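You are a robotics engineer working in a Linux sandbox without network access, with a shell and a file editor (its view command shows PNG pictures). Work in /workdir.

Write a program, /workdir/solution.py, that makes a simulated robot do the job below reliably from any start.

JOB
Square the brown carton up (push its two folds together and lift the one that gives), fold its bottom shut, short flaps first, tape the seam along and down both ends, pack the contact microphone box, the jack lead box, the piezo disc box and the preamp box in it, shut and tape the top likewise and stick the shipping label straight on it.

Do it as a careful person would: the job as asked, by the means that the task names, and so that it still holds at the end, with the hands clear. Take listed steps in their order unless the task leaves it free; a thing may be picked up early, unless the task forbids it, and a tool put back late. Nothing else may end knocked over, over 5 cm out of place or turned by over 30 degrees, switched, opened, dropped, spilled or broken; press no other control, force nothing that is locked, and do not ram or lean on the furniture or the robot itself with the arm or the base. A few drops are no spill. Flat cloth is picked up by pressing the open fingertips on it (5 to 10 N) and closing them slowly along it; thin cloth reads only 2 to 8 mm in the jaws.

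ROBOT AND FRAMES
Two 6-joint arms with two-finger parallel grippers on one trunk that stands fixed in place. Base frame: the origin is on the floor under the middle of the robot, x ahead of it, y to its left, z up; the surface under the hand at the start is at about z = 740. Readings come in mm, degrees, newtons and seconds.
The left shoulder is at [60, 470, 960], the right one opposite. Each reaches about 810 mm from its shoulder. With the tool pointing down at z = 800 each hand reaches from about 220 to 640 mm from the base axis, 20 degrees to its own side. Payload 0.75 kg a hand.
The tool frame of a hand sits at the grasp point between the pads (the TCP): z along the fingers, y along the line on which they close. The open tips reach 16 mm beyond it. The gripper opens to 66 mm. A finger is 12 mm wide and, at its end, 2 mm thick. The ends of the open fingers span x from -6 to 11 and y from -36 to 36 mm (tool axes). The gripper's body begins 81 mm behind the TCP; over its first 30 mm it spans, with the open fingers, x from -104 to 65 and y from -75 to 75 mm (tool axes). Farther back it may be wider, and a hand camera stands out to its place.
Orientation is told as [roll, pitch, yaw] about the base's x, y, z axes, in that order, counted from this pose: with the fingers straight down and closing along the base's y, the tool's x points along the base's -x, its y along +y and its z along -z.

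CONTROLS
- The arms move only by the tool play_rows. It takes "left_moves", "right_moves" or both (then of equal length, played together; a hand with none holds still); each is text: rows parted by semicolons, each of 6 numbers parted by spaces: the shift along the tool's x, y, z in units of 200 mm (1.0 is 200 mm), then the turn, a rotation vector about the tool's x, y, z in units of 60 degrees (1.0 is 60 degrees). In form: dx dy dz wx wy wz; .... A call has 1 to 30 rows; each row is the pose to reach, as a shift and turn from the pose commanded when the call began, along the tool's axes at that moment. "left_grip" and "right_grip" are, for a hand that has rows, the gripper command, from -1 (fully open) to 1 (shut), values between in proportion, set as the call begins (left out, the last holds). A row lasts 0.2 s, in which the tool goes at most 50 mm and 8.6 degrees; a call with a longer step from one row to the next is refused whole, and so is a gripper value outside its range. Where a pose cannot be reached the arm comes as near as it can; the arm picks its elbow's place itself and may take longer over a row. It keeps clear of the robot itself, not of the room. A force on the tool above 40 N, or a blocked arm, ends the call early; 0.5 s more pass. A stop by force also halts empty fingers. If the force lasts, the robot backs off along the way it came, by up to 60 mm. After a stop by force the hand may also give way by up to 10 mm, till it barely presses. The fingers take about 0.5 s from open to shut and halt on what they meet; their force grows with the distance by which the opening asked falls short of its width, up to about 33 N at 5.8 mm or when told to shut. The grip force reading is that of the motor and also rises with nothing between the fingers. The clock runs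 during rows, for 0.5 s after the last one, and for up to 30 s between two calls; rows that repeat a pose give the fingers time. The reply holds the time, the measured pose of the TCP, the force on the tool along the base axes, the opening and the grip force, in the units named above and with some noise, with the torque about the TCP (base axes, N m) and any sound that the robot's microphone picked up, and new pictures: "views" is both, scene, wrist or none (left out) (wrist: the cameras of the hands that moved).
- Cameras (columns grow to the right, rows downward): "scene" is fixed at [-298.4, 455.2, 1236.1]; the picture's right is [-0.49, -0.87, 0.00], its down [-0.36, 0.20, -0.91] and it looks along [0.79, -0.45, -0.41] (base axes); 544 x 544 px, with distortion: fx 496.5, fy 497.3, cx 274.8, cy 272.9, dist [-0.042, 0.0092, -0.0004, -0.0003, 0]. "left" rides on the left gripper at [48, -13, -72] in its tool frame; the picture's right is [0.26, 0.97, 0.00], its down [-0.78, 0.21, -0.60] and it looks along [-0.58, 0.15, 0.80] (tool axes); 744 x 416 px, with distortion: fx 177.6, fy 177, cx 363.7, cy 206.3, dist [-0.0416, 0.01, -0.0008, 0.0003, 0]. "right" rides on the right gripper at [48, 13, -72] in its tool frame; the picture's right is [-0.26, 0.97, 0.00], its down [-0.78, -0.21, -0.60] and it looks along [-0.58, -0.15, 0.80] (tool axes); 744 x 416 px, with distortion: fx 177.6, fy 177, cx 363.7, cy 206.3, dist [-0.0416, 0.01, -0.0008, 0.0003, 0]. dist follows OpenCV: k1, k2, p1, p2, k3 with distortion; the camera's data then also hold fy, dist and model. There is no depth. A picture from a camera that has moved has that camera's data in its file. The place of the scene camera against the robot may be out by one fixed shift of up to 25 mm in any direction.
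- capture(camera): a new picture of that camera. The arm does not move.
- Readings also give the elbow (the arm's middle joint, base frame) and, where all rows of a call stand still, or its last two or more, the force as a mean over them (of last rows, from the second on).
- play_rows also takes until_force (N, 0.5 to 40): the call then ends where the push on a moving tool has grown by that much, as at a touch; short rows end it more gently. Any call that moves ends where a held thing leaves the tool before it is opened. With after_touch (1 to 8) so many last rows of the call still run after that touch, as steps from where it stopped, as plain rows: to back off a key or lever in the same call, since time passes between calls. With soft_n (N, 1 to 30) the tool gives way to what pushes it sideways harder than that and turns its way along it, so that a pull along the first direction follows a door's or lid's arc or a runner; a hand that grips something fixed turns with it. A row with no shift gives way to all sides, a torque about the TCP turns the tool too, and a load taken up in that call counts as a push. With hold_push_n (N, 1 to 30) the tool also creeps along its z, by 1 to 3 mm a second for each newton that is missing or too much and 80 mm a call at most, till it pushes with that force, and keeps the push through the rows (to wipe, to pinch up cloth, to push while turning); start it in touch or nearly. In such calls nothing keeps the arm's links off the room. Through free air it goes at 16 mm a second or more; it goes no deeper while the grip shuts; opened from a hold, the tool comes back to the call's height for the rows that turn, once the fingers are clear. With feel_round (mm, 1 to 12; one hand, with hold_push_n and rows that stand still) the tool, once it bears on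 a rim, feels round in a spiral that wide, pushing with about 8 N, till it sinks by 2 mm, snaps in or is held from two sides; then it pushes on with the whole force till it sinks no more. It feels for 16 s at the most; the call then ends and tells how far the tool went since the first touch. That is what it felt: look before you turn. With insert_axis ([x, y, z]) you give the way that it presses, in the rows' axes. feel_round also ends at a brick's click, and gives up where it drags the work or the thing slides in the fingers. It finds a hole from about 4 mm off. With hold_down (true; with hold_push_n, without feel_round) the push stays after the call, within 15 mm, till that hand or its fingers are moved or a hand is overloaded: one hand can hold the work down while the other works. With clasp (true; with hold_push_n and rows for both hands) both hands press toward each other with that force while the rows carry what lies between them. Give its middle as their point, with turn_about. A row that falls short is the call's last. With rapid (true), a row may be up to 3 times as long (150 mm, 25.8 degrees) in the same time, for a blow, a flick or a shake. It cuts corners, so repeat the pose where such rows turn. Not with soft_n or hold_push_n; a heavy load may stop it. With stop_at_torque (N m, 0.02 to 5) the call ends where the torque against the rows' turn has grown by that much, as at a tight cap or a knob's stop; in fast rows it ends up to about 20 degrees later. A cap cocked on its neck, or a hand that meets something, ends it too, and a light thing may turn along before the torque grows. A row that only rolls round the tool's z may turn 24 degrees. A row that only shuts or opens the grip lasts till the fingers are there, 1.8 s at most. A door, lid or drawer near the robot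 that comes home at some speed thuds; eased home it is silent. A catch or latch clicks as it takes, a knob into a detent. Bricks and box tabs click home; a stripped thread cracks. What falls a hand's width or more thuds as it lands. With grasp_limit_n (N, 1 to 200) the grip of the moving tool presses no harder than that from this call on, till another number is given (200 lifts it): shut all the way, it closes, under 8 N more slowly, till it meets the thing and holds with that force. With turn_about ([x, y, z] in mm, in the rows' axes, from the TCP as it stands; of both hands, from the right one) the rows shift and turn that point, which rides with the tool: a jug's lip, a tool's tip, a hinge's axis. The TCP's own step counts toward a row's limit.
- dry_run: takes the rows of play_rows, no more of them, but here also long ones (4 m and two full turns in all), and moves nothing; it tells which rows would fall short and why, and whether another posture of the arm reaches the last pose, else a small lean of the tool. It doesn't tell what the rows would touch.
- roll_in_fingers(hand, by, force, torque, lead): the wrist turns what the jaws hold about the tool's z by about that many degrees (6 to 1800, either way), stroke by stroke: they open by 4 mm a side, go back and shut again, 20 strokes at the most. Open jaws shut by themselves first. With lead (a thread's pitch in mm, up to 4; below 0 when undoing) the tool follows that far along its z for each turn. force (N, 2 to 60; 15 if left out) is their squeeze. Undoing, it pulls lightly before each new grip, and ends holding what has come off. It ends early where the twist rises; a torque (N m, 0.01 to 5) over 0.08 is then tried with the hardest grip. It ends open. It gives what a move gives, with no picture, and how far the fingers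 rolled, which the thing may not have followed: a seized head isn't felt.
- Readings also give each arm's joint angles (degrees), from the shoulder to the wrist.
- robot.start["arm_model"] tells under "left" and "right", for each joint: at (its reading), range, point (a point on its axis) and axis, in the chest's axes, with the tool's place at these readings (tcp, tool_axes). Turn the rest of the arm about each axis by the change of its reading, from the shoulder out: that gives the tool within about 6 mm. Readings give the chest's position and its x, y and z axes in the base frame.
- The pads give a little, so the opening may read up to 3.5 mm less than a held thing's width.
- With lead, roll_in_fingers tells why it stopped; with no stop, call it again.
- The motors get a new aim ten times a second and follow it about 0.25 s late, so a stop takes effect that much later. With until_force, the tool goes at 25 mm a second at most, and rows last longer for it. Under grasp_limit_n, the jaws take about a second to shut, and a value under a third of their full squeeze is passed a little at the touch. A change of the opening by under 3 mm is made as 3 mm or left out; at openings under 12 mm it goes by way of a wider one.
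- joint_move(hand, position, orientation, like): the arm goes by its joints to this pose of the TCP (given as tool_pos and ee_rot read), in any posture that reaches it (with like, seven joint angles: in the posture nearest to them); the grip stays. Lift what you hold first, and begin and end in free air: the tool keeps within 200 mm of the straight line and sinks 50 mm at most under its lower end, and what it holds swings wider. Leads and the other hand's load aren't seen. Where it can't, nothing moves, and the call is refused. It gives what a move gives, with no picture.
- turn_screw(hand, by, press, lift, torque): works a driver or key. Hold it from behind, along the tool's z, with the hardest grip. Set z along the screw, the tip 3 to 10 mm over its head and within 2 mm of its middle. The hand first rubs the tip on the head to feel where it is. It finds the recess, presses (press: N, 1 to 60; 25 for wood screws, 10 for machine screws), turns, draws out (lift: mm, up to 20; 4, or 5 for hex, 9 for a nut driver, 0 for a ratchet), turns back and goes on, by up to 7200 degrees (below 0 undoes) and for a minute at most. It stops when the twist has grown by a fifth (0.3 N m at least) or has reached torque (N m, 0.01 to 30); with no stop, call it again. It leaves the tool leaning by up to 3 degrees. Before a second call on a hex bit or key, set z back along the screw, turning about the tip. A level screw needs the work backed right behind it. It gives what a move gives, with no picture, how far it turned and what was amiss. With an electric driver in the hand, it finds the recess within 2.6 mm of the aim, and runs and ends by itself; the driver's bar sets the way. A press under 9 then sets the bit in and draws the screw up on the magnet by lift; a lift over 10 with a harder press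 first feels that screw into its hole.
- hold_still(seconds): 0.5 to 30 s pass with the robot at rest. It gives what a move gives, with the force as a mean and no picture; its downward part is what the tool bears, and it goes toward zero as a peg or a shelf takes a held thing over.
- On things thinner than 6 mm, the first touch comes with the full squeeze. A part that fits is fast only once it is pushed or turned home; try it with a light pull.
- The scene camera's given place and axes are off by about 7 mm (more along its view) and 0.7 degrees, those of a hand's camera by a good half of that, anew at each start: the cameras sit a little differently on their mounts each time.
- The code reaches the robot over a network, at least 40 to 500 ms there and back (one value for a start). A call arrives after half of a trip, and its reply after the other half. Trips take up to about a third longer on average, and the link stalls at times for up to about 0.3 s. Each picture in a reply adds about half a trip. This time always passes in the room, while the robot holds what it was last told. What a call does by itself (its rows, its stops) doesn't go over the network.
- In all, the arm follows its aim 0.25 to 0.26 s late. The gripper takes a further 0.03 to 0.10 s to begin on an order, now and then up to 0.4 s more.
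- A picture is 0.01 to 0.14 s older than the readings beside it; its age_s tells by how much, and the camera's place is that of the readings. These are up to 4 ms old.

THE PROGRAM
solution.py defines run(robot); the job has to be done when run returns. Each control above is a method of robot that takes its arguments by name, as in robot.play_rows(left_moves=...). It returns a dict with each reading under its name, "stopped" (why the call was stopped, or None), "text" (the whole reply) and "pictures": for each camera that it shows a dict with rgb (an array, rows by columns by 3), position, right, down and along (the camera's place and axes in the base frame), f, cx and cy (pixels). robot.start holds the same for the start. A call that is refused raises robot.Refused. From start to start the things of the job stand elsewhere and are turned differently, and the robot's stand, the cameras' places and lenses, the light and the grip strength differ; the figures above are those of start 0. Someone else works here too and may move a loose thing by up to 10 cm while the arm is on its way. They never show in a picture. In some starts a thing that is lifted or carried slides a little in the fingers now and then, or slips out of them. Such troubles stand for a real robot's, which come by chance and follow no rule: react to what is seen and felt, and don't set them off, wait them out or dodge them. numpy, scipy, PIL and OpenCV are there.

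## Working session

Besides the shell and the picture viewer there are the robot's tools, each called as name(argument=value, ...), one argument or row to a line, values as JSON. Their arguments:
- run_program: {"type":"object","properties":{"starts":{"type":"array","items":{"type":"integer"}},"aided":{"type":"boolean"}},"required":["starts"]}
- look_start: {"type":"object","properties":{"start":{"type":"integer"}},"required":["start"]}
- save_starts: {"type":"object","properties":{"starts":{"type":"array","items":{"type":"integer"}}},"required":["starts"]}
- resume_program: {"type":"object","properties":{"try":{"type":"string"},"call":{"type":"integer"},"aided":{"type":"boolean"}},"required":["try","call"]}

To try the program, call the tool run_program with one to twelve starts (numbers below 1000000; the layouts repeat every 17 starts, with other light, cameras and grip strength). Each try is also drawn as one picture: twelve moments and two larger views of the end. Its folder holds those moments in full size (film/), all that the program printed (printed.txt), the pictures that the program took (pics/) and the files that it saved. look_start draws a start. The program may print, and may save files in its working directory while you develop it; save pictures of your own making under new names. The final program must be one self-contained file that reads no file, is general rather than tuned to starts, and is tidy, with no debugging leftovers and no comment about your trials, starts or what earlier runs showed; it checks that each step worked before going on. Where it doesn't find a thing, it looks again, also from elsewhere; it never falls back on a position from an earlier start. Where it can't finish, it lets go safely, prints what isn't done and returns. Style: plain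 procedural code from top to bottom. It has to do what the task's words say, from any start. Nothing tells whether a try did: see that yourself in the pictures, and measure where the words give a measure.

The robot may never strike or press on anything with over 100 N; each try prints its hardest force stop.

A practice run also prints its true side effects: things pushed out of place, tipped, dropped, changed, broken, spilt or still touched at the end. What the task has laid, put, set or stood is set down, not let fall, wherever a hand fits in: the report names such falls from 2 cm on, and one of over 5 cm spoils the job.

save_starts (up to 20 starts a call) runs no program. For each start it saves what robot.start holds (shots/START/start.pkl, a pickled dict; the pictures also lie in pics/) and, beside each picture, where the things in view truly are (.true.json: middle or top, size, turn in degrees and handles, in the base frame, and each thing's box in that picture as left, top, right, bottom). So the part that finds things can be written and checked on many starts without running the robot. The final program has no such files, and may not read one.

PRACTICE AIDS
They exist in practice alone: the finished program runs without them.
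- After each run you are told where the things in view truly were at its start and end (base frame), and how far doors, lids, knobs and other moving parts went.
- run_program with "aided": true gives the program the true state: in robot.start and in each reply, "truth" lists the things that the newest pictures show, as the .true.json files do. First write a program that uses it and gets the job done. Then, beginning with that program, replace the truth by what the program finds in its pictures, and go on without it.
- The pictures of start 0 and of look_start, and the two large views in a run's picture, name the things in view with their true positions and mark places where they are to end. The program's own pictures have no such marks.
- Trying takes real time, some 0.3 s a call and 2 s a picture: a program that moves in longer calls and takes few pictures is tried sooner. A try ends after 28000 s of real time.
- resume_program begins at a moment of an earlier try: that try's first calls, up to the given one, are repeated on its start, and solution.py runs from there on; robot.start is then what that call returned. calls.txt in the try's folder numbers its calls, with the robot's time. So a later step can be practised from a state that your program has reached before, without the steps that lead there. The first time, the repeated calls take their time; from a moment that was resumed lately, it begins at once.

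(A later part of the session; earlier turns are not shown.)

View /workdir/v/m.png

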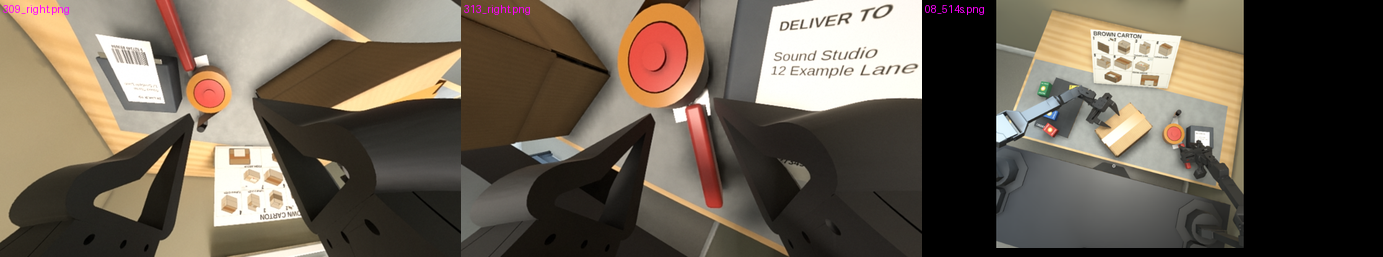

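```bash
cd /workdir && ls src && wc -l src/* && cat mk.sh && cat src/1base.py src/2arm.py
```

```text
1base.py
2arm.py
3shapes.py
4route.py
5see.py
6find.py
7carton.py
8tape.py
90pack.py
91label.py
92run.py
dbg.py
   126 src/1base.py
   260 src/2arm.py
    98 src/3shapes.py
   159 src/4route.py
   229 src/5see.py
   229 src/6find.py
   265 src/7carton.py
   207 src/8tape.py
   172 src/90pack.py
    94 src/91label.py
   204 src/92run.py
   208 src/dbg.py
  2251 total
#!/bin/bash
# dev build: ./mk.sh [extra dev files]; the numbered src files, dbg.py, then the extras
cd /workdir/src && cat [1-9]*.py dbg.py $(for f in "$@"; do echo ../dev/$f; done) > ../solution.py && python3 -m py_compile ../solution.py
"""Square up, tape, pack, shut and label the brown carton with two arms.

Lengths are in mm, angles in degrees and forces in N, in the robot's base frame. A pose is (position, axes).
"""
import re

import cv2
import numpy as np
from scipy.spatial import ConvexHull
from scipy.spatial.transform import Rotation, Slerp

HANDS = ("left", "right")
SIDE = {"left": 1.0, "right": -1.0}
TABLE = 740.0
S = {}
WORLD = {}


class Failed(Exception):
    """A step did not work."""


class Dropped(Failed):
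    """A thing has slipped out of the hand."""


# ---------------------------------------------------------------- geometry

def V(*a):
    return np.array(a, float)


EX, EY, EZ = np.eye(3)
ZERO = np.zeros(3)


def sind(a):
    return np.sin(np.radians(a))


def cosd(a):
    return np.cos(np.radians(a))


def norm(v):
    return float(np.linalg.norm(v))


def unit(v):
    return v / norm(v)


def wrap(a, period=360):
    return (a + period / 2) % period - period / 2


def heading(a):
    return V(cosd(a), sind(a), 0)


def bearing(v):
    return np.degrees(np.arctan2(v[1], v[0]))


def level(p, z=0.0):
    return V(p[0], p[1], z)


def spin(vector):
    return Rotation.from_rotvec(vector, degrees=True).as_matrix()


def about_z(a):
    c, s = cosd(a), sind(a)
    return np.array([[c, -s, 0], [s, c, 0], [0, 0, 1]])


def about_y(a):
    c, s = cosd(a), sind(a)
    return np.array([[c, 0, s], [0, 1, 0], [-s, 0, c]])


def frame(z, x_hint):
    z = unit(z)
    x = unit(x_hint - z * (x_hint @ z))
    return np.column_stack([x, np.cross(z, x), z])


def angle_between(A, B):
    return np.degrees(np.arccos(np.clip((np.trace(A.T @ B) - 1) / 2, -1, 1)))


def shifted(pose, by):
    return pose[0] + by, pose[1]


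def tip(p, R):
    """The tool pose that puts the fingertips at p."""
    return p - 16 * R[:, 2], R


def between(keys, n):
    """n even steps from each row of keys to the next."""
    keys = np.array(keys, float)
    return [a + (b - a) * t for a, b in zip(keys, keys[1:]) for t in np.arange(1, n + 1) / n]


def steps(a, b, mm, deg):
    return max(1, int(np.ceil(max(norm(b[0] - a[0]) / mm, angle_between(a[1], b[1]) / deg))))


def line(a, b, shares):
    turns = Slerp([0, 1], Rotation.from_matrix([a[1], b[1]]))(shares).as_matrix()
    return [(a[0] + (b[0] - a[0]) * t, R) for t, R in zip(shares, turns)]


def evenly(n):
    return np.arange(1, n + 1) / n


def eased(n):
    """Shares of a way of n steps, with a gentle start and end."""
    speeds = np.r_[0.4, np.ones(max(n - 1, 1)), 0.5, 0.2]
    return np.minimum(np.cumsum(speeds) / speeds.sum(), 1)


# ---------------------------------------------------------------- the arms

UPPER, FORE, HAND, BEND = 305.9, 300.0, 199.8, 11.31
LIMITS = np.array([[-170, 170], [-100, 68], [18, 174], [-170, 170], [-101, 122], [-169, 169]])
FRICTION = V(0.15, 0.34, 0.35, 0.17, 0.08, 0.18)
FRICTION_PER_NM = V(0, 0.06, 0, 0, 0.65, 0)
SAG_PER_NM = V(0, 0.168, 0.11, 0.62, 0.3, 0)
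STIFFNESS = V(1.25, 4.0, 3.4, 1.3, 1.0, 0.3)
DOWNWARD = np.diag([-1.0, 1.0, -1.0])


def shoulder(h):
    return V(60, 470 * SIDE[h], 960)


def chain(h, q):
    """Elbow, wrist, TCP and tool axes for six joint angles."""
    s = -SIDE[h]
    A = about_z(s * q[0])
    elbow = shoulder(h) + UPPER * A @ V(sind(q[1] + BEND), 0, cosd(q[1] + BEND))
    B = A @ about_y(q[1] + q[2])
    wrist = elbow + FORE * B[:, 2]
    R = B @ about_z(s * q[3]) @ about_y(q[4]) @ about_z(s * q[5])
    return elbow, wrist, wrist + HAND * R[:, 2], R


def fk(h, q):
    return chain(h, q)[2:]


def allowed(h, q):
    motors = q - S["offset"][h]
    return bool(np.all(motors > LIMITS[:, 0]) and np.all(motors < LIMITS[:, 1]))


def branches(h, pose):
    """The joint angles for a pose with the wrist bent either way; none if it is out of reach."""
    p, R = pose
    w, s = p - HAND * R[:, 2] - shoulder(h), -SIDE[h]
    c = (w @ w - UPPER ** 2 - FORE ** 2) / (2 * UPPER * FORE)
    if abs(c) > 1:
        return []
    e = np.degrees(np.arccos(c))
    a = bearing((w[2], norm(w[:2]))) - bearing((UPPER + FORE * c, FORE * sind(e)))
    M = (about_z(bearing(w)) @ about_y(a + e)).T @ R
    q = V(s * bearing(w), a - BEND, e + BEND, s * bearing(M[:, 2]),
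          np.degrees(np.arccos(np.clip(M[2, 2], -1, 1))), s * bearing((-M[2, 0], M[2, 1])))
    return [q, wrap(q * V(1, 1, 1, 1, -1, 1) + V(0, 0, 0, 180, 0, 180))]


def ik(h, pose, near):
    """The allowed joint angles for a pose that lie next to `near`, or None."""
    q = min((near + wrap(b - near) for b in branches(h, pose)), key=lambda b: np.abs(b - near).sum(), default=None)
    return q if q is not None and allowed(h, q) else None


def follow(h, path, q):
    """Joint angles along a path of poses, from q on; None if the arm cannot follow it."""
    plan = []
    for pose in path:
        q = ik(h, pose, q)
        if q is None:
            return None
        plan.append(q)
    return plan


def trace(h, poses):
    """Joint angles along straight moves through the poses, in the handiest posture that serves them all, or None."""
    path = poses[:1] + [pose for a, b in zip(poses, poses[1:]) for pose in line(a, b, evenly(steps(a, b, 25, 8)))]
    plans = filter(None, [follow(h, path, q) for q in branches(h, poses[0])])
    return min(plans, key=lambda plan: np.abs(plan[0] - S["q"][h]).sum() + 2 * abs(plan[0][3]), default=None)


def slack(h, poses):
    """How far the joints keep from their limits, and the wrist from being straight, along the poses."""
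    plan = np.array(trace(h, poses) or [np.full(6, 999)])
    return min((plan - S["offset"][h] - LIMITS[:, 0]).min(), (LIMITS[:, 1] - plan + S["offset"][h]).min(), np.abs(plan[:, 4]).min())


def posture(h, poses):
    return (trace(h, poses) or [None])[0]


def lead(h, q):
    """By how much the command has to run ahead of the soft joints, for friction, weight, load and push."""
    def work(angles):
        elbow, wrist, p, R = chain(h, angles)
        weight = 9.1 * elbow[2] + 11 * wrist[2] + 7.4 * R[2] @ V(-12, 0, 85)
        load, middle = S["load"][h]
        return V(weight, load * (p + R @ middle)[2] + S["push"][h] @ (p + R @ S["contact"][h]))

    own, outer = (np.array([work(q + d) for d in np.eye(6) * 0.01]) - work(q)).T / 1000 / np.radians(0.01)
    friction = FRICTION + FRICTION_PER_NM * np.abs(own)
    return friction * S["way"][h] + SAG_PER_NM * own + outer / STIFFNESS + S["trim"][h]


def motors(h):
    return np.array(S["last"][h + "_joint angles"], float)[[0, 1, 3, 4, 5, 6]]


def reading(h):
    turns = Rotation.from_euler("xyz", S["last"][h + "_ee_rot"], degrees=True)
    return np.array(S["last"][h + "_tool_pos"], float), turns.as_matrix() @ DOWNWARD


def where(h):
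    """The tool's pose, corrected by the calibrated joint offsets."""
    return fk(h, motors(h) + S["offset"][h])


def aim(h):
    return fk(h, S["q"][h])


def opening(h):
    return S["last"][h + "_grip_width"]


def resync(h):
    """Take the measured pose as the commanded one, as the robot does after a stop."""
    S["command"][h], S["q"][h] = reading(h), motors(h) + S["offset"][h]
    S["way"][h], S["trim"][h], S["push"][h] = np.zeros(6), np.zeros(6), ZERO
    S["anchored"][h] = False


def anchor(h):
    """In free air: command the pose outright, so that the relative rows start from a known one."""
    resync(h)
    try:
        S["last"] = S["robot"].joint_move(hand=h, position=list(S["last"][h + "_tool_pos"]),
                                          orientation=list(S["last"][h + "_ee_rot"]),
                                          like=list(S["last"][h + "_joint angles"]))
        S["anchored"][h] = True
    except S["robot"].Refused:
        pass


def begin(robot):
    S.clear()
    WORLD.clear()
    S.update(robot=robot, last=robot.start, heard="", command={}, q={}, way={}, trim={}, push={}, anchored={},
             seat={}, cast={}, blind=[], props=[], contact={}, load={}, holding={}, held={}, grasp={}, origin={},
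             offset={h: np.zeros(6) for h in HANDS}, mount={c: np.zeros(6) for c in HANDS + ("scene",)})
    for h in HANDS:
        empty(h)
        resync(h)


def drive(plans, grips=None, push=None, pace=48, **options):
    """Play plans of joint angles (equal in length), with friction, load and the pushes wanted at each step fed forward.

    A stretched arm goes slowly, since its friction then reads as a great force. Tells whether the plans ran to their end.
    """
    poses, parts = {h: [S["command"][h]] for h in plans}, 1
    for h, plan in plans.items():
        angles = np.array([S["q"][h], *plan])
        for q, forces in zip(plan, push or [S["push"]] * len(plan)):
            S["way"][h] = np.clip(S["way"][h] + (q - S["q"][h]) / 0.15, -1, 1)
            S["q"][h], S["push"][h] = q, forces[h]
            poses[h].append(fk(h, q - S["offset"][h] + lead(h, q)))
        slow = np.abs(np.diff(angles[:, 1:3], axis=0)).max(axis=1) / np.interp(angles[1:, 2], (52, 100), (1, 8.1))
        parts = np.maximum(parts, np.maximum(np.ceil(slow), [steps(a, b, pace, 8.3) for a, b in zip(poses[h], poses[h][1:])])).astype(int)
    rows = {h: [row for a, b, n in zip(path, path[1:], parts) for row in line(a, b, evenly(n))]
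            for h, path in poses.items()}
    options.update({h + "_grip": float(np.clip(1 - width / 33, -1, 1)) for h, width in (grips or {}).items()})
    return send(rows, options)


def send(rows, options):
    """Send the commanded poses in calls of up to 30 rows, and go on where a flap's sliding off a pad has ended a call."""
    count = len(next(iter(rows.values())))
    for part in np.array_split(np.arange(count), np.ceil(count / 30)):
        for h in rows:
            p0, R0 = S["command"][h]
            moves = [np.r_[R0.T @ (p - p0) / 200, Rotation.from_matrix(R0.T @ R).as_rotvec(degrees=True) / 60]
                     for p, R in rows[h][part[0]:part[-1] + 1]]
            options[h + "_moves"] = ";".join(" ".join("%.5f" % v for v in move) for move in moves)
            S["command"][h] = rows[h][part[-1]]
        reply = S["last"] = S["robot"].play_rows(**options)
        S["heard"] += " ".join(text for text in reply["text"].splitlines() if text.startswith("heard"))
        after_call(rows)  #dbg
        slid = re.search(r"row (\d+) \((\w+) hand\): the held thing left", reply["text"])
        if slid and not S["holding"][slid[2]]:
            at = part[int(slid[1]) - 1]
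            S["command"].update({h: reading(h) for h in rows})
            n = max(steps(reading(h), rows[h][at], 15, 4) for h in rows)
            return send({h: line(reading(h), rows[h][at], evenly(n)) + rows[h][at + 1:] for h in rows}, options)
        if slid or reply["stopped"] or re.search("measured one|out of reach", reply["text"]):
            for h in rows:
                resync(h)
            if slid:
                raise Dropped("the %s has slipped out of the hand" % S["holding"][slid[2]])
            return False
    return True


def play(paths, grips=None, **options):
    """Run paths of tool poses, equal in length."""
    plans = {h: follow(h, path, S["q"][h]) for h, path in paths.items()}
    for h, plan in plans.items():
        if plan is None:
            raise Failed("the %s arm cannot reach %s" % (h, np.round(paths[h][-1][0])))
    return drive(plans, grips, pace=30, **options)


def go(goals, mm=20, grips=None, **options):
    """Straight moves of one or both hands, by about so many mm a row."""
    shares = eased(max(steps(aim(h), goal, mm, 6) for h, goal in goals.items()))
    return play({h: line(aim(h), goal, shares) for h, goal in goals.items()}, grips, **options)


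def stay(hands, rows=3, grips=None, **options):
    return drive({h: [S["q"][h]] * rows for h in hands}, grips, **options)


def grip(hands, width, rows=3, **options):
    return stay(hands, rows, {h: width for h in hands}, **options)


def settle(hands, within=1.5):
    """In free air: trim the commands till the tools stand where they were aimed."""
    for _ in range(3):
        off = [h for h in hands if norm(where(h)[0] - aim(h)[0]) > within]
        if not off:
            break
        for h in off:
            error = np.clip(S["q"][h] - S["offset"][h] - motors(h), -2, 2)
            S["trim"][h] = S["trim"][h] + 0.8 * error
            S["way"][h] = np.where(error * S["way"][h] < -0.15, 0, S["way"][h])
        stay(off, 2)


def correct(h, normal):
    """In contact: trim the command by the error that is left, but for its part along the normal."""
    p, R = aim(h)
    q = ik(h, (p - normal * (normal @ lag(h)), R), S["q"][h])
    if q is not None:
        S["trim"][h] = S["trim"][h] + 0.7 * np.clip(q - S["offset"][h] - motors(h), -3, 3)


def relax(h):
    """Keep the hand's push, but aim it where it stands, so that it drags nothing aside."""
    q = ik(h, shifted(aim(h), -level(lag(h))), S["q"][h])
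    S["q"][h], S["way"][h], S["trim"][h] = S["q"][h] if q is None else q, np.zeros(6), np.zeros(6)
    stay([h])


def touch_point(h):
    """Where the fingertips are, or the working end of what they hold."""
    p, R = where(h)
    return p + R @ S["contact"][h]


def lag(h):
    """The way from there to where they were aimed."""
    p, R = aim(h)
    return p + R @ S["contact"][h] - touch_point(h)
```

```bash
cd /workdir && cat src/6find.py
```

```text
# ---------------------------------------------------------------- finding things

LOOSE = dict(x=8, y=8, z=4, phi=10, roll=7, pitch=7)
FLAT = dict(x=8, y=8, z=1.5, phi=6)
LYING = dict(x=8, y=8, phi=4, theta=6)
UPRIGHT = dict(x=8, y=8, z=1, phi=5, theta=5, upper0=8, upper1=8, upper2=8, upper3=8)
SHUT = dict(x=4, y=4, phi=2, theta=3, lower0=5, lower2=5)
SPRUNG = 9
SHORT_FOLDED = dict(UPRIGHT, upper1=SPRUNG, upper3=SPRUNG)
LONG_FOLDED = dict(SHUT, x=8, y=8, phi=4, upper0=SPRUNG, upper2=SPRUNG)
CALIBRATION_VIEWS = ((280, 0, 70, 0), (250, -50, 55, -40), (270, 55, 60, 70), (300, 25, 42, -80), (250, -30, 50, 110),
                     (270, 70, 50, 0), (280, -60, 60, 40), (210, 0, 62, -110), (330, 10, 38, 25))
COVERS = {"gun": V((80, 25, 0, 58), (140, -15, 0, 36), (180, -28, 0, 32), (-45, 0, 0, 20), (-92, 0, 0, 20)),
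          "label": V((-30, 0, 0, 42), (30, 0, 0, 42))}
OTHER_VIEWS = ((300, 0, 70), (290, -60, 55), (290, 60, 55))


def middle_of(name):
    return np.mean([p for shape, p, R in parts_of(name, WORLD[name])], axis=0)


def unknowns_of(name, spreads):
    return [(WORLD[name], key, spread) for key, spread in spreads.items()]


def locate(name, views, spreads, radius=130):
    """Update a thing's pose from the views: near its last place, else within the radius. Tells whether it showed."""
    thing, last = WORLD[name], dict(WORLD[name])

    def attempt(**start):
        thing.update(last, **start)
        refine([name], views, unknowns_of(name, spreads), (5, 3, 2, 1, 1)["base" not in thing:])
        angles = {key: thing[key] for key in spreads if spreads[key] == SPRUNG}
        for flap in angles:
            try_angles(flap, views)
        if any(thing[flap] != angles[flap] for flap in angles):
            refine([name], views, unknowns_of(name, spreads), (3, 2, 1, 1))
        return support(name, views), dict(thing)

    tries = [attempt()]
    if "base" in thing:
        tries += [attempt(pitch=k * spreads["pitch"]) for k in (-2.2, 2.2)]
        if max(share for share, fit in tries) < 0.7:
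            tries += [attempt(pitch=k * spreads["pitch"], **dict(zip("xyz", -slide * thing["base"][1][2])))
                      for slide in (10, 20, 30, 40) for k in (-2.2, 0)]
    elif tries[0][0] < 0.75 and radius:
        thing.update(last)
        turns = range(-90, 90, 15) if name in BOXES else range(-40, 41, 8)
        tries += [attempt(x=x, y=y, phi=phi) for x, y, phi in search(name, views, radius, turns)]
    share, best = max(tries, key=lambda entry: entry[0] + 0.06 * (entry is tries[0]))
    thing.update(best)  #dbg
    report(name, views, share, len(tries))  #dbg
    thing.update(best if share > 0.55 else last)
    return share > 0.55


def look_for(name, spreads, hands=HANDS):
    """Go and look at a thing, from other sides too if need be. Tells whether it showed."""
    views = []
    for standpoint, radius in zip(OTHER_VIEWS, (130, 250, 250)):
        turn_to({h: (middle_of(name) + 30 * SIDE[h] * EY * (len(hands) - 1), *standpoint) for h in hands})
        views = views[-3:] + [snap(camera) for camera in (*hands, "scene")]
        if locate(name, views, spreads, radius):
            return True
    return False


def find(name, spreads, hands=HANDS):
    if not look_for(name, spreads, hands):
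        raise Failed("the %s is not to be seen" % name)
    return WORLD[name]


def reach_for(name, spreads, paths, width):
    """Swing to the start of paths that lead to a thing. Tells whether the thing is still in its place."""
    thing, last = WORLD[name], dict(WORLD[name])
    reach(paths, {h: width for h in paths})
    settle(paths)
    views = [snap(camera) for camera in (*paths, "scene")]
    if not locate(name, views, spreads):
        log("  unseen: support %.2f of %d" % (support(name, views), len(matches(name, views))))  #dbg
        return np.sum(matches(name, views) - 0.3) > -8
    if norm([thing[key] - last[key] for key in ("x", "y", "phi")]) > 9:
        log("  MOVED %s" % np.round([thing[key] - last[key] for key in ("x", "y", "phi")]))  #dbg
        return False
    thing.update(last)
    return True


def take(h, name, way, grasp):
    """Note that a hand takes a thing up. The way is a pair of tool poses, at the thing's place and above it."""
    S["origin"].setdefault(name, (way, pose_of(WORLD.pop(name))[0]))
    carry(h, name, grasp)


def carry(h, name, grasp):
    """Note that a hand holds a thing, at the pose `grasp` in the tool's frame."""
    (p, R), cover = grasp, COVERS.get(name, V((0, 0, 0, 48)))
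    S["holding"][h], S["grasp"][h], S["held"][h] = name, grasp, np.c_[p + cover[:, :3] @ R.T, cover[:, 3]]
    if name == "gun":
        S["load"][h], S["contact"][h] = (3.5, p + R @ V(70, 16, 0)), p + R @ ROLLER


def empty(h):
    S["holding"][h], S["held"][h], S["load"][h], S["contact"][h] = None, np.zeros((0, 4)), (0.0, ZERO), 16 * EZ


def release(h, z=None):
    """Note that a thing has left a hand and lies below it, with its middle at the height z or else as high as at first."""
    name, (p, R), (place, axes) = S["holding"][h], where(h), S["grasp"][h]
    WORLD[name] = dict(zip("xy", p + R @ place), z=z or S["origin"][name][1][2], phi=bearing(R @ axes[:, 0]), roll=0, pitch=0)
    empty(h)


def lay_back(h):
    """Lay what a hand holds down where it lay at first."""
    way, place = S["origin"][S["holding"][h]]
    down, above = (shifted(pose, place - way[0][1] @ S["grasp"][h][0] - way[0][0]) for pose in way)
    near, close = line(down, above, (0.5, 0.1))
    reach({h: [above, down]})
    go({h: near}, 12)
    settle([h])
    go({h: close}, 8)
    release(h)
    go({h: shifted(down, -2 * EZ)}, 5)
    show("laid back", [h])  #dbg
    grip([h], opening(h) + 32, grasp_limit_n=200)
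    go({h: near}, 12)


def holds(h, width):
    return abs(opening(h) - width + 1) < 4


def bring(h, pose):
    """The tool pose that brings what the hand holds to a pose."""
    p, R = S["grasp"][h]
    return pose[0] - pose[1] @ R.T @ p, pose[1] @ R.T


def look_in_hand(h, name, spreads, cameras):
    """Measure how a thing sits in the hand. Tells whether it showed."""
    (p, R), (place, axes) = where(h), S["grasp"][h]
    WORLD[name] = dict(base=(p + R @ place, R @ axes), x=0, y=0, z=0, phi=0, roll=0, pitch=0)
    empty(h)
    shown = locate(name, [snap(camera) for camera in cameras], spreads, 0)
    place, axes = pose_of(WORLD.pop(name))
    carry(h, name, (R.T @ (place - p), R.T @ axes))
    return shown


def mount_unknowns(camera):
    spreads = np.repeat((4, 0.3) if camera in HANDS else (12, 0.7), 3)
    return [(S["mount"][camera], i, spread) for i, spread in enumerate(spreads)]


def fit_arms(views):
    """Fit the joints' offsets and the hand cameras' mounts to many views of the flat carton. Tells whether the views then agree."""
    unknowns = unknowns_of("carton", dict(x=15, y=15, phi=5))
    for h in HANDS:
        S["offset"][h][:] = S["mount"][h][:] = 0
        unknowns += [(S["offset"][h], i, spread) for i, spread in enumerate((1, 0.5, 0.5, 3, 2, 3))] + mount_unknowns(h)
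    for scales in ((6, 4, 3, 2), (1, 1, 1)):
        refine(["carton"], views, unknowns, scales)
        for view in views:
            mask(view)
    log("  arms %s" % np.sort([support("carton", [view]) for view in views])[:5].round(2))  #dbg
    return np.percentile([support("carton", [view]) for view in views], 15) > 0.6


def fit_scene(view):
    """Shift and turn the scene camera till it shows the flat carton where that lies. Tells whether it does."""
    mount, fits = S["mount"]["scene"], []
    mount[:] = 0
    p, R = eye(view)
    way = middle_of("carton") - p
    for x, y, phi in search("carton", [view], 260, [0]):
        seen = unit(V(x, y, TABLE + CARD) - p)
        mount[:] = np.r_[way - norm(way) * seen, np.degrees(R.T @ np.cross(seen, unit(way)))] / 2
        refine(["carton"], [view], mount_unknowns("scene"), (4, 3, 2, 1, 1))
        fits.append((support("carton", [view]), list(mount)))
    share, mount[:] = max(fits)
    log("  scene %.2f %s" % (share, mount.round(1)))  #dbg
    return share > 0.55


def calibrate():
    """Find the flat carton, and calibrate the arms and the cameras on it."""
    S["props"] = [(block(600, 1400, 160), V(500, 0, TABLE), np.eye(3))]
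    c = WORLD["carton"] = dict(x=450, y=0, z=0, phi=90, theta=2, tilt=0, **flaps("upper", 0, 0, 0, 0), **flaps("lower", 0, 0, 0, 0))
    swing({h: parked(h) for h in HANDS}, {h: 66 for h in HANDS})
    scene = snap("scene")
    for standpoint in OTHER_VIEWS:
        turn_to({h: (middle_of("carton") + 30 * SIDE[h] * EY, *standpoint) for h in HANDS})
        views = [snap(h) for h in HANDS]
        c["x"], c["y"], c["phi"] = search("carton", views, 250, range(-20, 21, 10))[0]
        target = middle_of("carton")
        S["props"][1:] = [(LEAFLET, level(target, TABLE), np.eye(3))]
        for i in range(len(CALIBRATION_VIEWS)):
            turn_to({h: (target + 70 * SIDE[h] * EY, *CALIBRATION_VIEWS[i - 3 * (h == "left")]) for h in HANDS[::(-1) ** i]})
            views += [snap(h) for h in HANDS]
        agree = fit_arms(views)
        for h in HANDS:
            resync(h)
        if agree:
            break
    else:
        raise Failed("the cameras do not agree on the carton")
    S["props"][1:] = [(LEAFLET, level(middle_of("carton"), TABLE), np.eye(3))]
    S["blind"] = [] if fit_scene(scene) else ["scene"]


def survey():
    """Find the boxes on the carton's left, and the tape gun and the label on its right."""
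    target, views = middle_of("carton"), []
    for standpoint in OTHER_VIEWS:
        turn_to({"left": (target + 330 * EY, *standpoint), "right": (target - 360 * EY + 30 * EZ, *standpoint)})
        views += [snap(h) for h in HANDS]
    views.append(snap("scene"))
    S["props"] = S["props"][1:]
    guesses = [(name, 310, TABLE + 6 + size[2] / 2, LOOSE) for name, size in BOXES.items()]
    for name, aside, z, spreads in guesses + [("gun", -290, TABLE + 29, FLAT), ("label", -430, TABLE + 75, FLAT)]:
        WORLD[name] = dict(x=target[0], y=target[1] + aside, z=z, phi=0, roll=0, pitch=0)
        if not locate(name, views, spreads, 230):
            find(name, spreads, HANDS[aside < 0:][:1])
    label = WORLD["label"]
    S["props"].append((block(118, 120, 148), level(middle_of("label"), TABLE) + 26 * heading(label["phi"]), about_z(label["phi"])))
```

```bash
cd /workdir && cat src/8tape.py src/92run.py
```

```text
# ---------------------------------------------------------------- taping

GUN_IN_HAND = dict(x=5, y=1, z=3, phi=1.5, roll=1.5, pitch=4)
GUN_ON_SEAM = dict(x=1, z=1, pitch=3)
TAIL = 50


def take_gun():
    """Grip the gun's handle next to the roll and lift it. Tells whether it sits well in the jaws.

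    Its weight may turn it in the jaws till its tail rests on the hand.
    """
    p, R = pose_of(find("gun", FLAT, ["right"]))

    def poses(tilt, side):
        return [(p + R @ V(4, 0, up - 7), R @ spin(side * (tilt + up / 8) * EX) @ frame(V(sind(32), 0, -cosd(32)), EX)) for up in (70, 0, 150)]

    tilt, side = max(((tilt, side) for tilt in (0, 2, 4, 6, 8) for side in (-1, 1)),
                     key=lambda choice: min(slack("right", poses(*choice)), 11) - choice[0] / 4)
    near, grasp, above = poses(tilt, side)
    log("tilt %d %d slack %.0f" % (tilt, side, slack("right", poses(tilt, side))))  #dbg
    if not reach_for("gun", FLAT, {"right": [near, grasp, above]}, 54):
        return False
    if go({"right": grasp}, 14):
        settle(["right"])
        grip(["right"], 0, 4)
    show("gun", ["right"])  #dbg
    if not holds("right", 22):
        grip(["right"], 54)
        go({"right": near})
        return False
    hanging = frame(V(sind(41), 0, -cosd(41)), EX).T
    take("right", "gun", (grasp, above), (hanging @ V(-1, 0, 8), hanging))
    go({"right": above}, 10)
    look_in_hand("right", "gun", GUN_IN_HAND, ("right", "scene"))
    if norm(S["grasp"]["right"][0] - hanging @ V(-1, 0, 8)) < 13:
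        return True
    log("  SLID %s" % S["grasp"]["right"][0].round())  #dbg
    lay_back("right")
    return False


def tape_seam(press):
    """Roll the tape up the right end, along the seam and down the left end, and cut it there. The left hand holds the carton.

    Tells whether the tape was heard to run off in one piece.
    """
    top, u, v = carton_top()
    wall, lid, cant, rest = LONG / 2 + CARD + 12, CARD / 2 + 12, 0, opening("right")

    def poses(along, height, lean, forward=0, down=0):
        top, u, v = carton_top()
        R = frame(-v, -EZ * cosd(lean) - u * sind(lean)) @ about_y(cant)
        roller = top + along * u + height * EZ - 0.25 * min(forward, 0) * v
        return {"left": aim("left"), "right": bring("right", (roller - R @ ROLLER, R))}

    def choose_cant(keys):
        """Cant the roller as far as the arm's reach demands."""
        nonlocal cant
        for cant in range(0, 16, 2):
            plan = trace("right", paths_of(poses, keys)["right"])
            if plan and min(q[2] for q in plan) > 34:
                return

    def pushes(along, height, lean, forward, down):
        return {"left": -(12 + press + min(abs(forward), 4) - down / 2) * EZ, "right": forward * u - down * EZ}

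    def roll(keys, normal=None, n=5):
        for key in keys:
            glide(poses, [course[-1], key], n, pushes)
            course.append(key)
            true_roller("%4.0f %3.0f %3.0f" % key[:3], *carton_top()[:2])  #dbg
            if norm(lag("right")) > 40 or not -3 < opening("right") - rest < 4.5:
                raise Failed("the tape gun is held up")
            if normal is not None:
                correct("right", normal)
            if norm(lag("left")[:2]) > 4:
                correct("left", EZ)

    def pried():
        """By how much the push on the roller forces the jaws apart. The roller then trails the hand's reading."""
        return np.clip(opening("right") - rest, 0, 2)

    def reached():
        return touch_point("right") @ u - 8 * pried()

    course = [(-wall - 30, 25, -32, 0, 0)]
    outline = course + [(-wall - 22, -TAIL, -40), (-wall, lid, -20), (0, lid, -12), (wall, lid, 45), (wall, -TAIL, 57), (wall, -TAIL, 30)]
    look_at_seam()
    for _ in range(2):
        choose_cant(outline)
        reach({"right": paths_of(poses, outline)["right"]})
        settle(["right"])
        if not look_in_hand("right", "gun", GUN_IN_HAND, ("right", "scene")):
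            raise Failed("the tape gun is not to be seen in the hand")
        log("cant %d grasp %s %s" % (cant, S["grasp"]["right"][0].round(1), S["contact"]["right"].round(1)))  #dbg
        if angle_between(poses(*course[0])["right"][1], aim("right")[1]) < 4:
            break
    roll([(-wall - 22, -TAIL, -40, 0, 0)], ZERO, 9)
    look_at_seam()
    rest = opening("right")
    roll([(-wall - 10, -TAIL, -40, 0, 0)], ZERO, 3)
    S["heard"] = ""
    for force in press + np.arange(4):
        roll([(-wall, -TAIL, -40, force, 0)], u)
        if rips() or pried() > 0.5:
            break
    felt = reached()
    roll([(-wall, -32, -38, force, -2)], u)
    S["heard"] = ""
    roll([(-wall, -12, -30, force, -2), (-wall, -6, -26, 4, -2)], u)
    along, height = 4 - wall, lid - 5
    for step in range(18):
        last = reached()
        roll([(along, height, -21, 2, -1)], n=3 if step else 5)
        if reached() - felt > 18:
            break
        if pried() > 0.45 and height < lid + 10:
            height += 3.5
        else:
            along, height = along + 3, min(height, lid) + (2 if reached() - last < 1.5 else 0.5)
    else:
        raise Failed("the tape gun does not get over the carton's edge")
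    roll([(max(along + 4, -103), lid, -20, 1.5, 3)], n=3)
    roll([(-80, lid, -18, 1, press)], EZ)
    look_in_hand("right", "gun", GUN_ON_SEAM, ("right", "scene"))
    choose_cant(outline[3:])
    log("cant %d grasp %s %s" % (cant, S["grasp"]["right"][0].round(1), S["contact"]["right"].round(1)))  #dbg
    roll([(-55, lid, -16, 1, press + 1), (-30, lid, -15, 1, press + 1)], EZ)
    hold_from_behind(top, u, v)
    look_at_seam()
    roll([(5, lid, -12, 1, press + 1), (40, lid, -5, 1, press + 2), (70, lid, 12, 1, press + 1)], EZ, 7)
    look_at_seam()
    roll([(92, lid, 28, 0, press - 1)], EZ, 7)
    felt = touch_point("right")
    roll([(wall - 12, lid - 1, 40, 0, 3)], n=4)
    for more in range(0, 30, 3):
        roll([(wall - 3 + more, -3, 48, -1, 1)], n=3 if more else 5)
        if (felt - touch_point("right"))[2] > 13:
            break
    else:
        raise Failed("the tape gun does not get over the carton's edge")
    roll([(wall + 1, -8, 53, -3, 1)], n=4)
    look_at_seam()
    choose_cant(outline[5:])
    whole, S["heard"] = rips() > 5 and "snap" not in S["heard"], ""
    force = press + 1.5
    for heights in ((-12, -22, -32, -41, -TAIL), (-32, -14, -23, -32, -41, -TAIL)):
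        for height in heights:
            roll([(wall, height, 57, -force, 1)], u, 4)
            force += rips() < 1 + (height < -30) and force < press + 5
        if rips() > 1:
            break
    whole &= rips() > 1
    roll([(wall, -TAIL, 46, -press / 2, 0), (wall + 2, -TAIL, 36, -press / 2, 0)], u)
    roll([(wall + 30, -TAIL + 10, 32, 0, 0), (wall + 30, lid + 25, 15, 0, 0)], ZERO, 7)
    return whole


def rips():
    """How often the tape was heard to run off its roll; it does so about every 25 mm."""
    return S["heard"].count("rip")


def look_at_seam():
    locate("carton", [snap("scene")], SHUT, 0)


def hold_from_behind(top, u, v):
    """Move the left hand from the seam to the back flap, where it keeps the carton from sliding."""
    back = about_z(16) @ v
    side = tip(top + 15 * u + 55 * v + 4 * EZ, frame(-back * sind(56) - EZ * cosd(56), back))
    now = aim("left")
    S["push"]["left"] = ZERO
    go({"left": shifted(now, 20 * u + 25 * EZ)}, 8)
    go({"left": shifted(now, 60 * u + 50 * v + 45 * EZ)}, 18)
    go({"left": shifted(side, 25 * EZ + 10 * v)}, 18)
    settle(["left"])
    hold_down(side, 14)
    show("behind", ["left"])  #dbg


def tail_shows(view, end):
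    """Whether the tape runs down an end of the carton (1: left, -1: right): the wall's middle then differs in colour from its sides."""
    top, u, v = carton_top()
    across, down = np.meshgrid(np.arange(-44, 45, 2), np.arange(12, 32, 2))
    wall = top + end * (LONG / 2 + CARD) * u + across[..., None] * v - down[..., None] * EZ
    shades = np.log(sample(view["rgb"], project(view, wall)) + 1)
    tint = shades - shades[..., 1:2]
    contrast = norm(np.median(tint[np.abs(across) < 16], axis=0) - np.median(tint[np.abs(across) > 30], axis=0))
    log("  tails %d %.2f" % (end, contrast))  #dbg
    return contrast > 0.035


def tails_show():
    """Look at both ends of the carton, from a second side if need be. Tells whether the tape runs down both."""
    unseen = HANDS
    for standpoints in (dict(left=(200, 0, 40), right=(200, 75, 35)), dict(left=(200, 35, 52), right=(200, 40, 52))):
        top, u, v = carton_top()
        turn_to({h: (top + SIDE[h] * LONG / 2 * u - 40 * EZ, *standpoints[h]) for h in unseen[::-1]})
        views = {h: snap(h) for h in HANDS}
        locate("carton", [*views.values(), snap("scene")], SHUT)
        unseen = [h for h in unseen if not tail_shows(views[h], SIDE[h])]
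        ends_draw(views)  #dbg
        if not unseen:
            return True
    return False


# ---------------------------------------------------------------- the job

def prepare():
    calibrate()
    survey()


def open_up():
    """Open the flat carton and stand it on its lower flaps."""
    c = WORLD["carton"]
    for force in (19, 19, 22, 22, 24, 24):
        if c["theta"] < 12:
            spread_tube(force)
            save_state("spread")  #dbg
        if find("carton", LYING)["theta"] >= 12:
            lying = dict(c)
            stand_up()
            if c["tilt"] and look_for("carton", UPRIGHT):
                return
            c.update(lying)
    raise Failed("the carton does not open")


def square_up():
    c, beyond = WORLD["carton"], 141
    for _ in range(5):
        twist_square(beyond)
        if abs(find("carton", UPRIGHT)["theta"] - 90) <= 6:
            return
        if c["theta"] > 70:
            beyond = min(beyond + 90 - c["theta"], 152)
    raise Failed("the carton does not stay square")


def fold_short_flaps():
    gap = 19
    for _ in range(5):
        crease_short_flaps(PLACE, gap)
        c = find("carton", SHORT_FOLDED)
        least = min(c["upper1"], c["upper3"])
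        if least > 91:
            return
        if least > 70:
            gap = max(gap - (97 - least) / 3.5, 12)
    raise Failed("the short flaps do not stay down")


def with_gun(press):
    """Fetch the gun, tape the seam and lay the gun back. Tells whether the tape ran off in one piece."""
    whole = False
    for _ in range(7):
        try:
            if not take_gun():
                continue
            save_state("gun")  #dbg
            if not whole:
                try:
                    whole = tape_seam(press)
                except Dropped:
                    raise
                except Failed as error:
                    print(error)
                    log("  FAILED %s" % error)  #dbg
                    withdraw(["right"], 80 * EZ)
            save_state("taped")  #dbg
            lay_back("right")
            return whole
        except Dropped:
            log("  DROPPED gun")  #dbg
            release("right")
            grip(["right"], 54)
    raise Failed("the tape gun does not stay in the hand")


def is_shut():
    return min(WORLD["carton"]["upper0"], WORLD["carton"]["upper2"]) > 58


def in_place():
    """Whether the carton stands where the right arm can take the gun over it."""
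    c = WORLD["carton"]
    return norm((c["x"] - PLACE[0], c["y"] - PLACE[1])) < 18 and -4 < c["phi"] - PLACE[2] < 8


def shut_and_tape():
    c = WORLD["carton"]
    for attempt, press in enumerate((7.5, 7.5, 8, 8.5, 8.5, 9, 9.5)):
        if not in_place() and min(c["upper0"], c["upper2"]) > -20:
            cradle((*PLACE[:2], PLACE[2] + 2), False)
            find("carton", UPRIGHT)
        whole = False
        if hold_long_flaps() if is_shut() else shut_long_flaps():
            save_state("shut")  #dbg
            whole = with_gun(press)
            withdraw(["left"], 80 * EZ)
        find("carton", LONG_FOLDED)
        if whole and max(c["upper0"], c["upper2"]) > 58 or attempt > 3 and is_shut():
            c.update(flaps("upper", 90, 92, 90, 92))
            if tails_show():
                return
    raise Failed("the seam is not taped")


def turn_upright():
    """Turn the carton onto its taped bottom and spread its long flaps."""
    c = WORLD["carton"]
    for _ in range(4):
        before = dict(c)
        cradle((380, -12, 82), True)
        if c["lower1"] and look_for("carton", UPRIGHT):
            break
        c.update(before)
        find("carton", SHUT)
    else:
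        raise Failed("the carton is not turned over")
    save_state("flipped")  #dbg
    for _ in range(4):
        spread_long_flaps(PLACE)
        find("carton", LONG_FOLDED)
        if max(c["upper0"], c["upper2"]) < -30:
            return
    raise Failed("the long flaps are in the way")


def pack():
    swing({"left": parked("left")})
    turn_to({"right": (middle_of("carton") + 40 * EZ, 330, 0, 45)})
    for name in BOXES:
        for _ in range(5):
            try:
                if pick_box(name) and put_box(name):
                    break
            except Dropped:
                log("  DROPPED %s" % name); show("", ["left"])  #dbg
                release("left")
                grip(["left"], 66)
        else:
            raise Failed("the %s is not packed" % name)
        save_state(name[:3])  #dbg
    find("carton", UPRIGHT)


def stick_label():
    find("carton", SHUT)
    swing({"left": parked("left")})
    for _ in range(3):
        on_feeder, turn = dict(WORLD["label"]), pick_label()
        if show_label(turn):
            break
        WORLD["label"] = on_feeder
        if not look_for("label", FLAT, ["right"]):
            del WORLD["label"]
            show_label(turn)
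            break
        empty("right")
    else:
        raise Failed("the label does not come off its feeder")
    save_state("label")  #dbg
    lay_label()
    press_label()
    label = find("label", FLAT)
    if abs(wrap(label["phi"] - WORLD["carton"]["phi"], 180)) > 5:
        raise Failed("the label is not straight")


def let_go():
    """Take the hands clear of the work, and lay back what they still hold."""
    withdraw(HANDS, 85 * EZ)
    for h in HANDS:
        if S["holding"][h]:
            lay_back(h)
    swing({h: parked(h) for h in HANDS})


JOB = (("finding the things", prepare), ("opening the carton", open_up), ("squaring it up", square_up),
       ("folding the bottom's short flaps", fold_short_flaps), ("shutting and taping the bottom", shut_and_tape),
       ("turning the carton over", turn_upright), ("packing the boxes", pack),
       ("folding the top's short flaps", fold_short_flaps), ("shutting and taping the top", shut_and_tape),
       ("sticking the label on", stick_label))


def run(robot):
    begin(robot)
    work(0)  #dbg


def work(first):  #dbg
    for i, (what, step) in enumerate(JOB):
        if i < first: continue  #dbg
        save_state("s%d" % i)  #dbg
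        try:
            step()
        except (Failed, S["robot"].Refused) as error:
            log("FAILED in %s: %s" % (what, error))  #dbg
            print("Stopped, because %s. Not done: %s." % (error, "; ".join(what for what, step in JOB[i:])))
            break
    else:
        print("The carton is packed, taped and labelled.")
    try:
        let_go()
    except (Failed, S["robot"].Refused) as error:
        print("The hands are not clear, because %s." % error)
```

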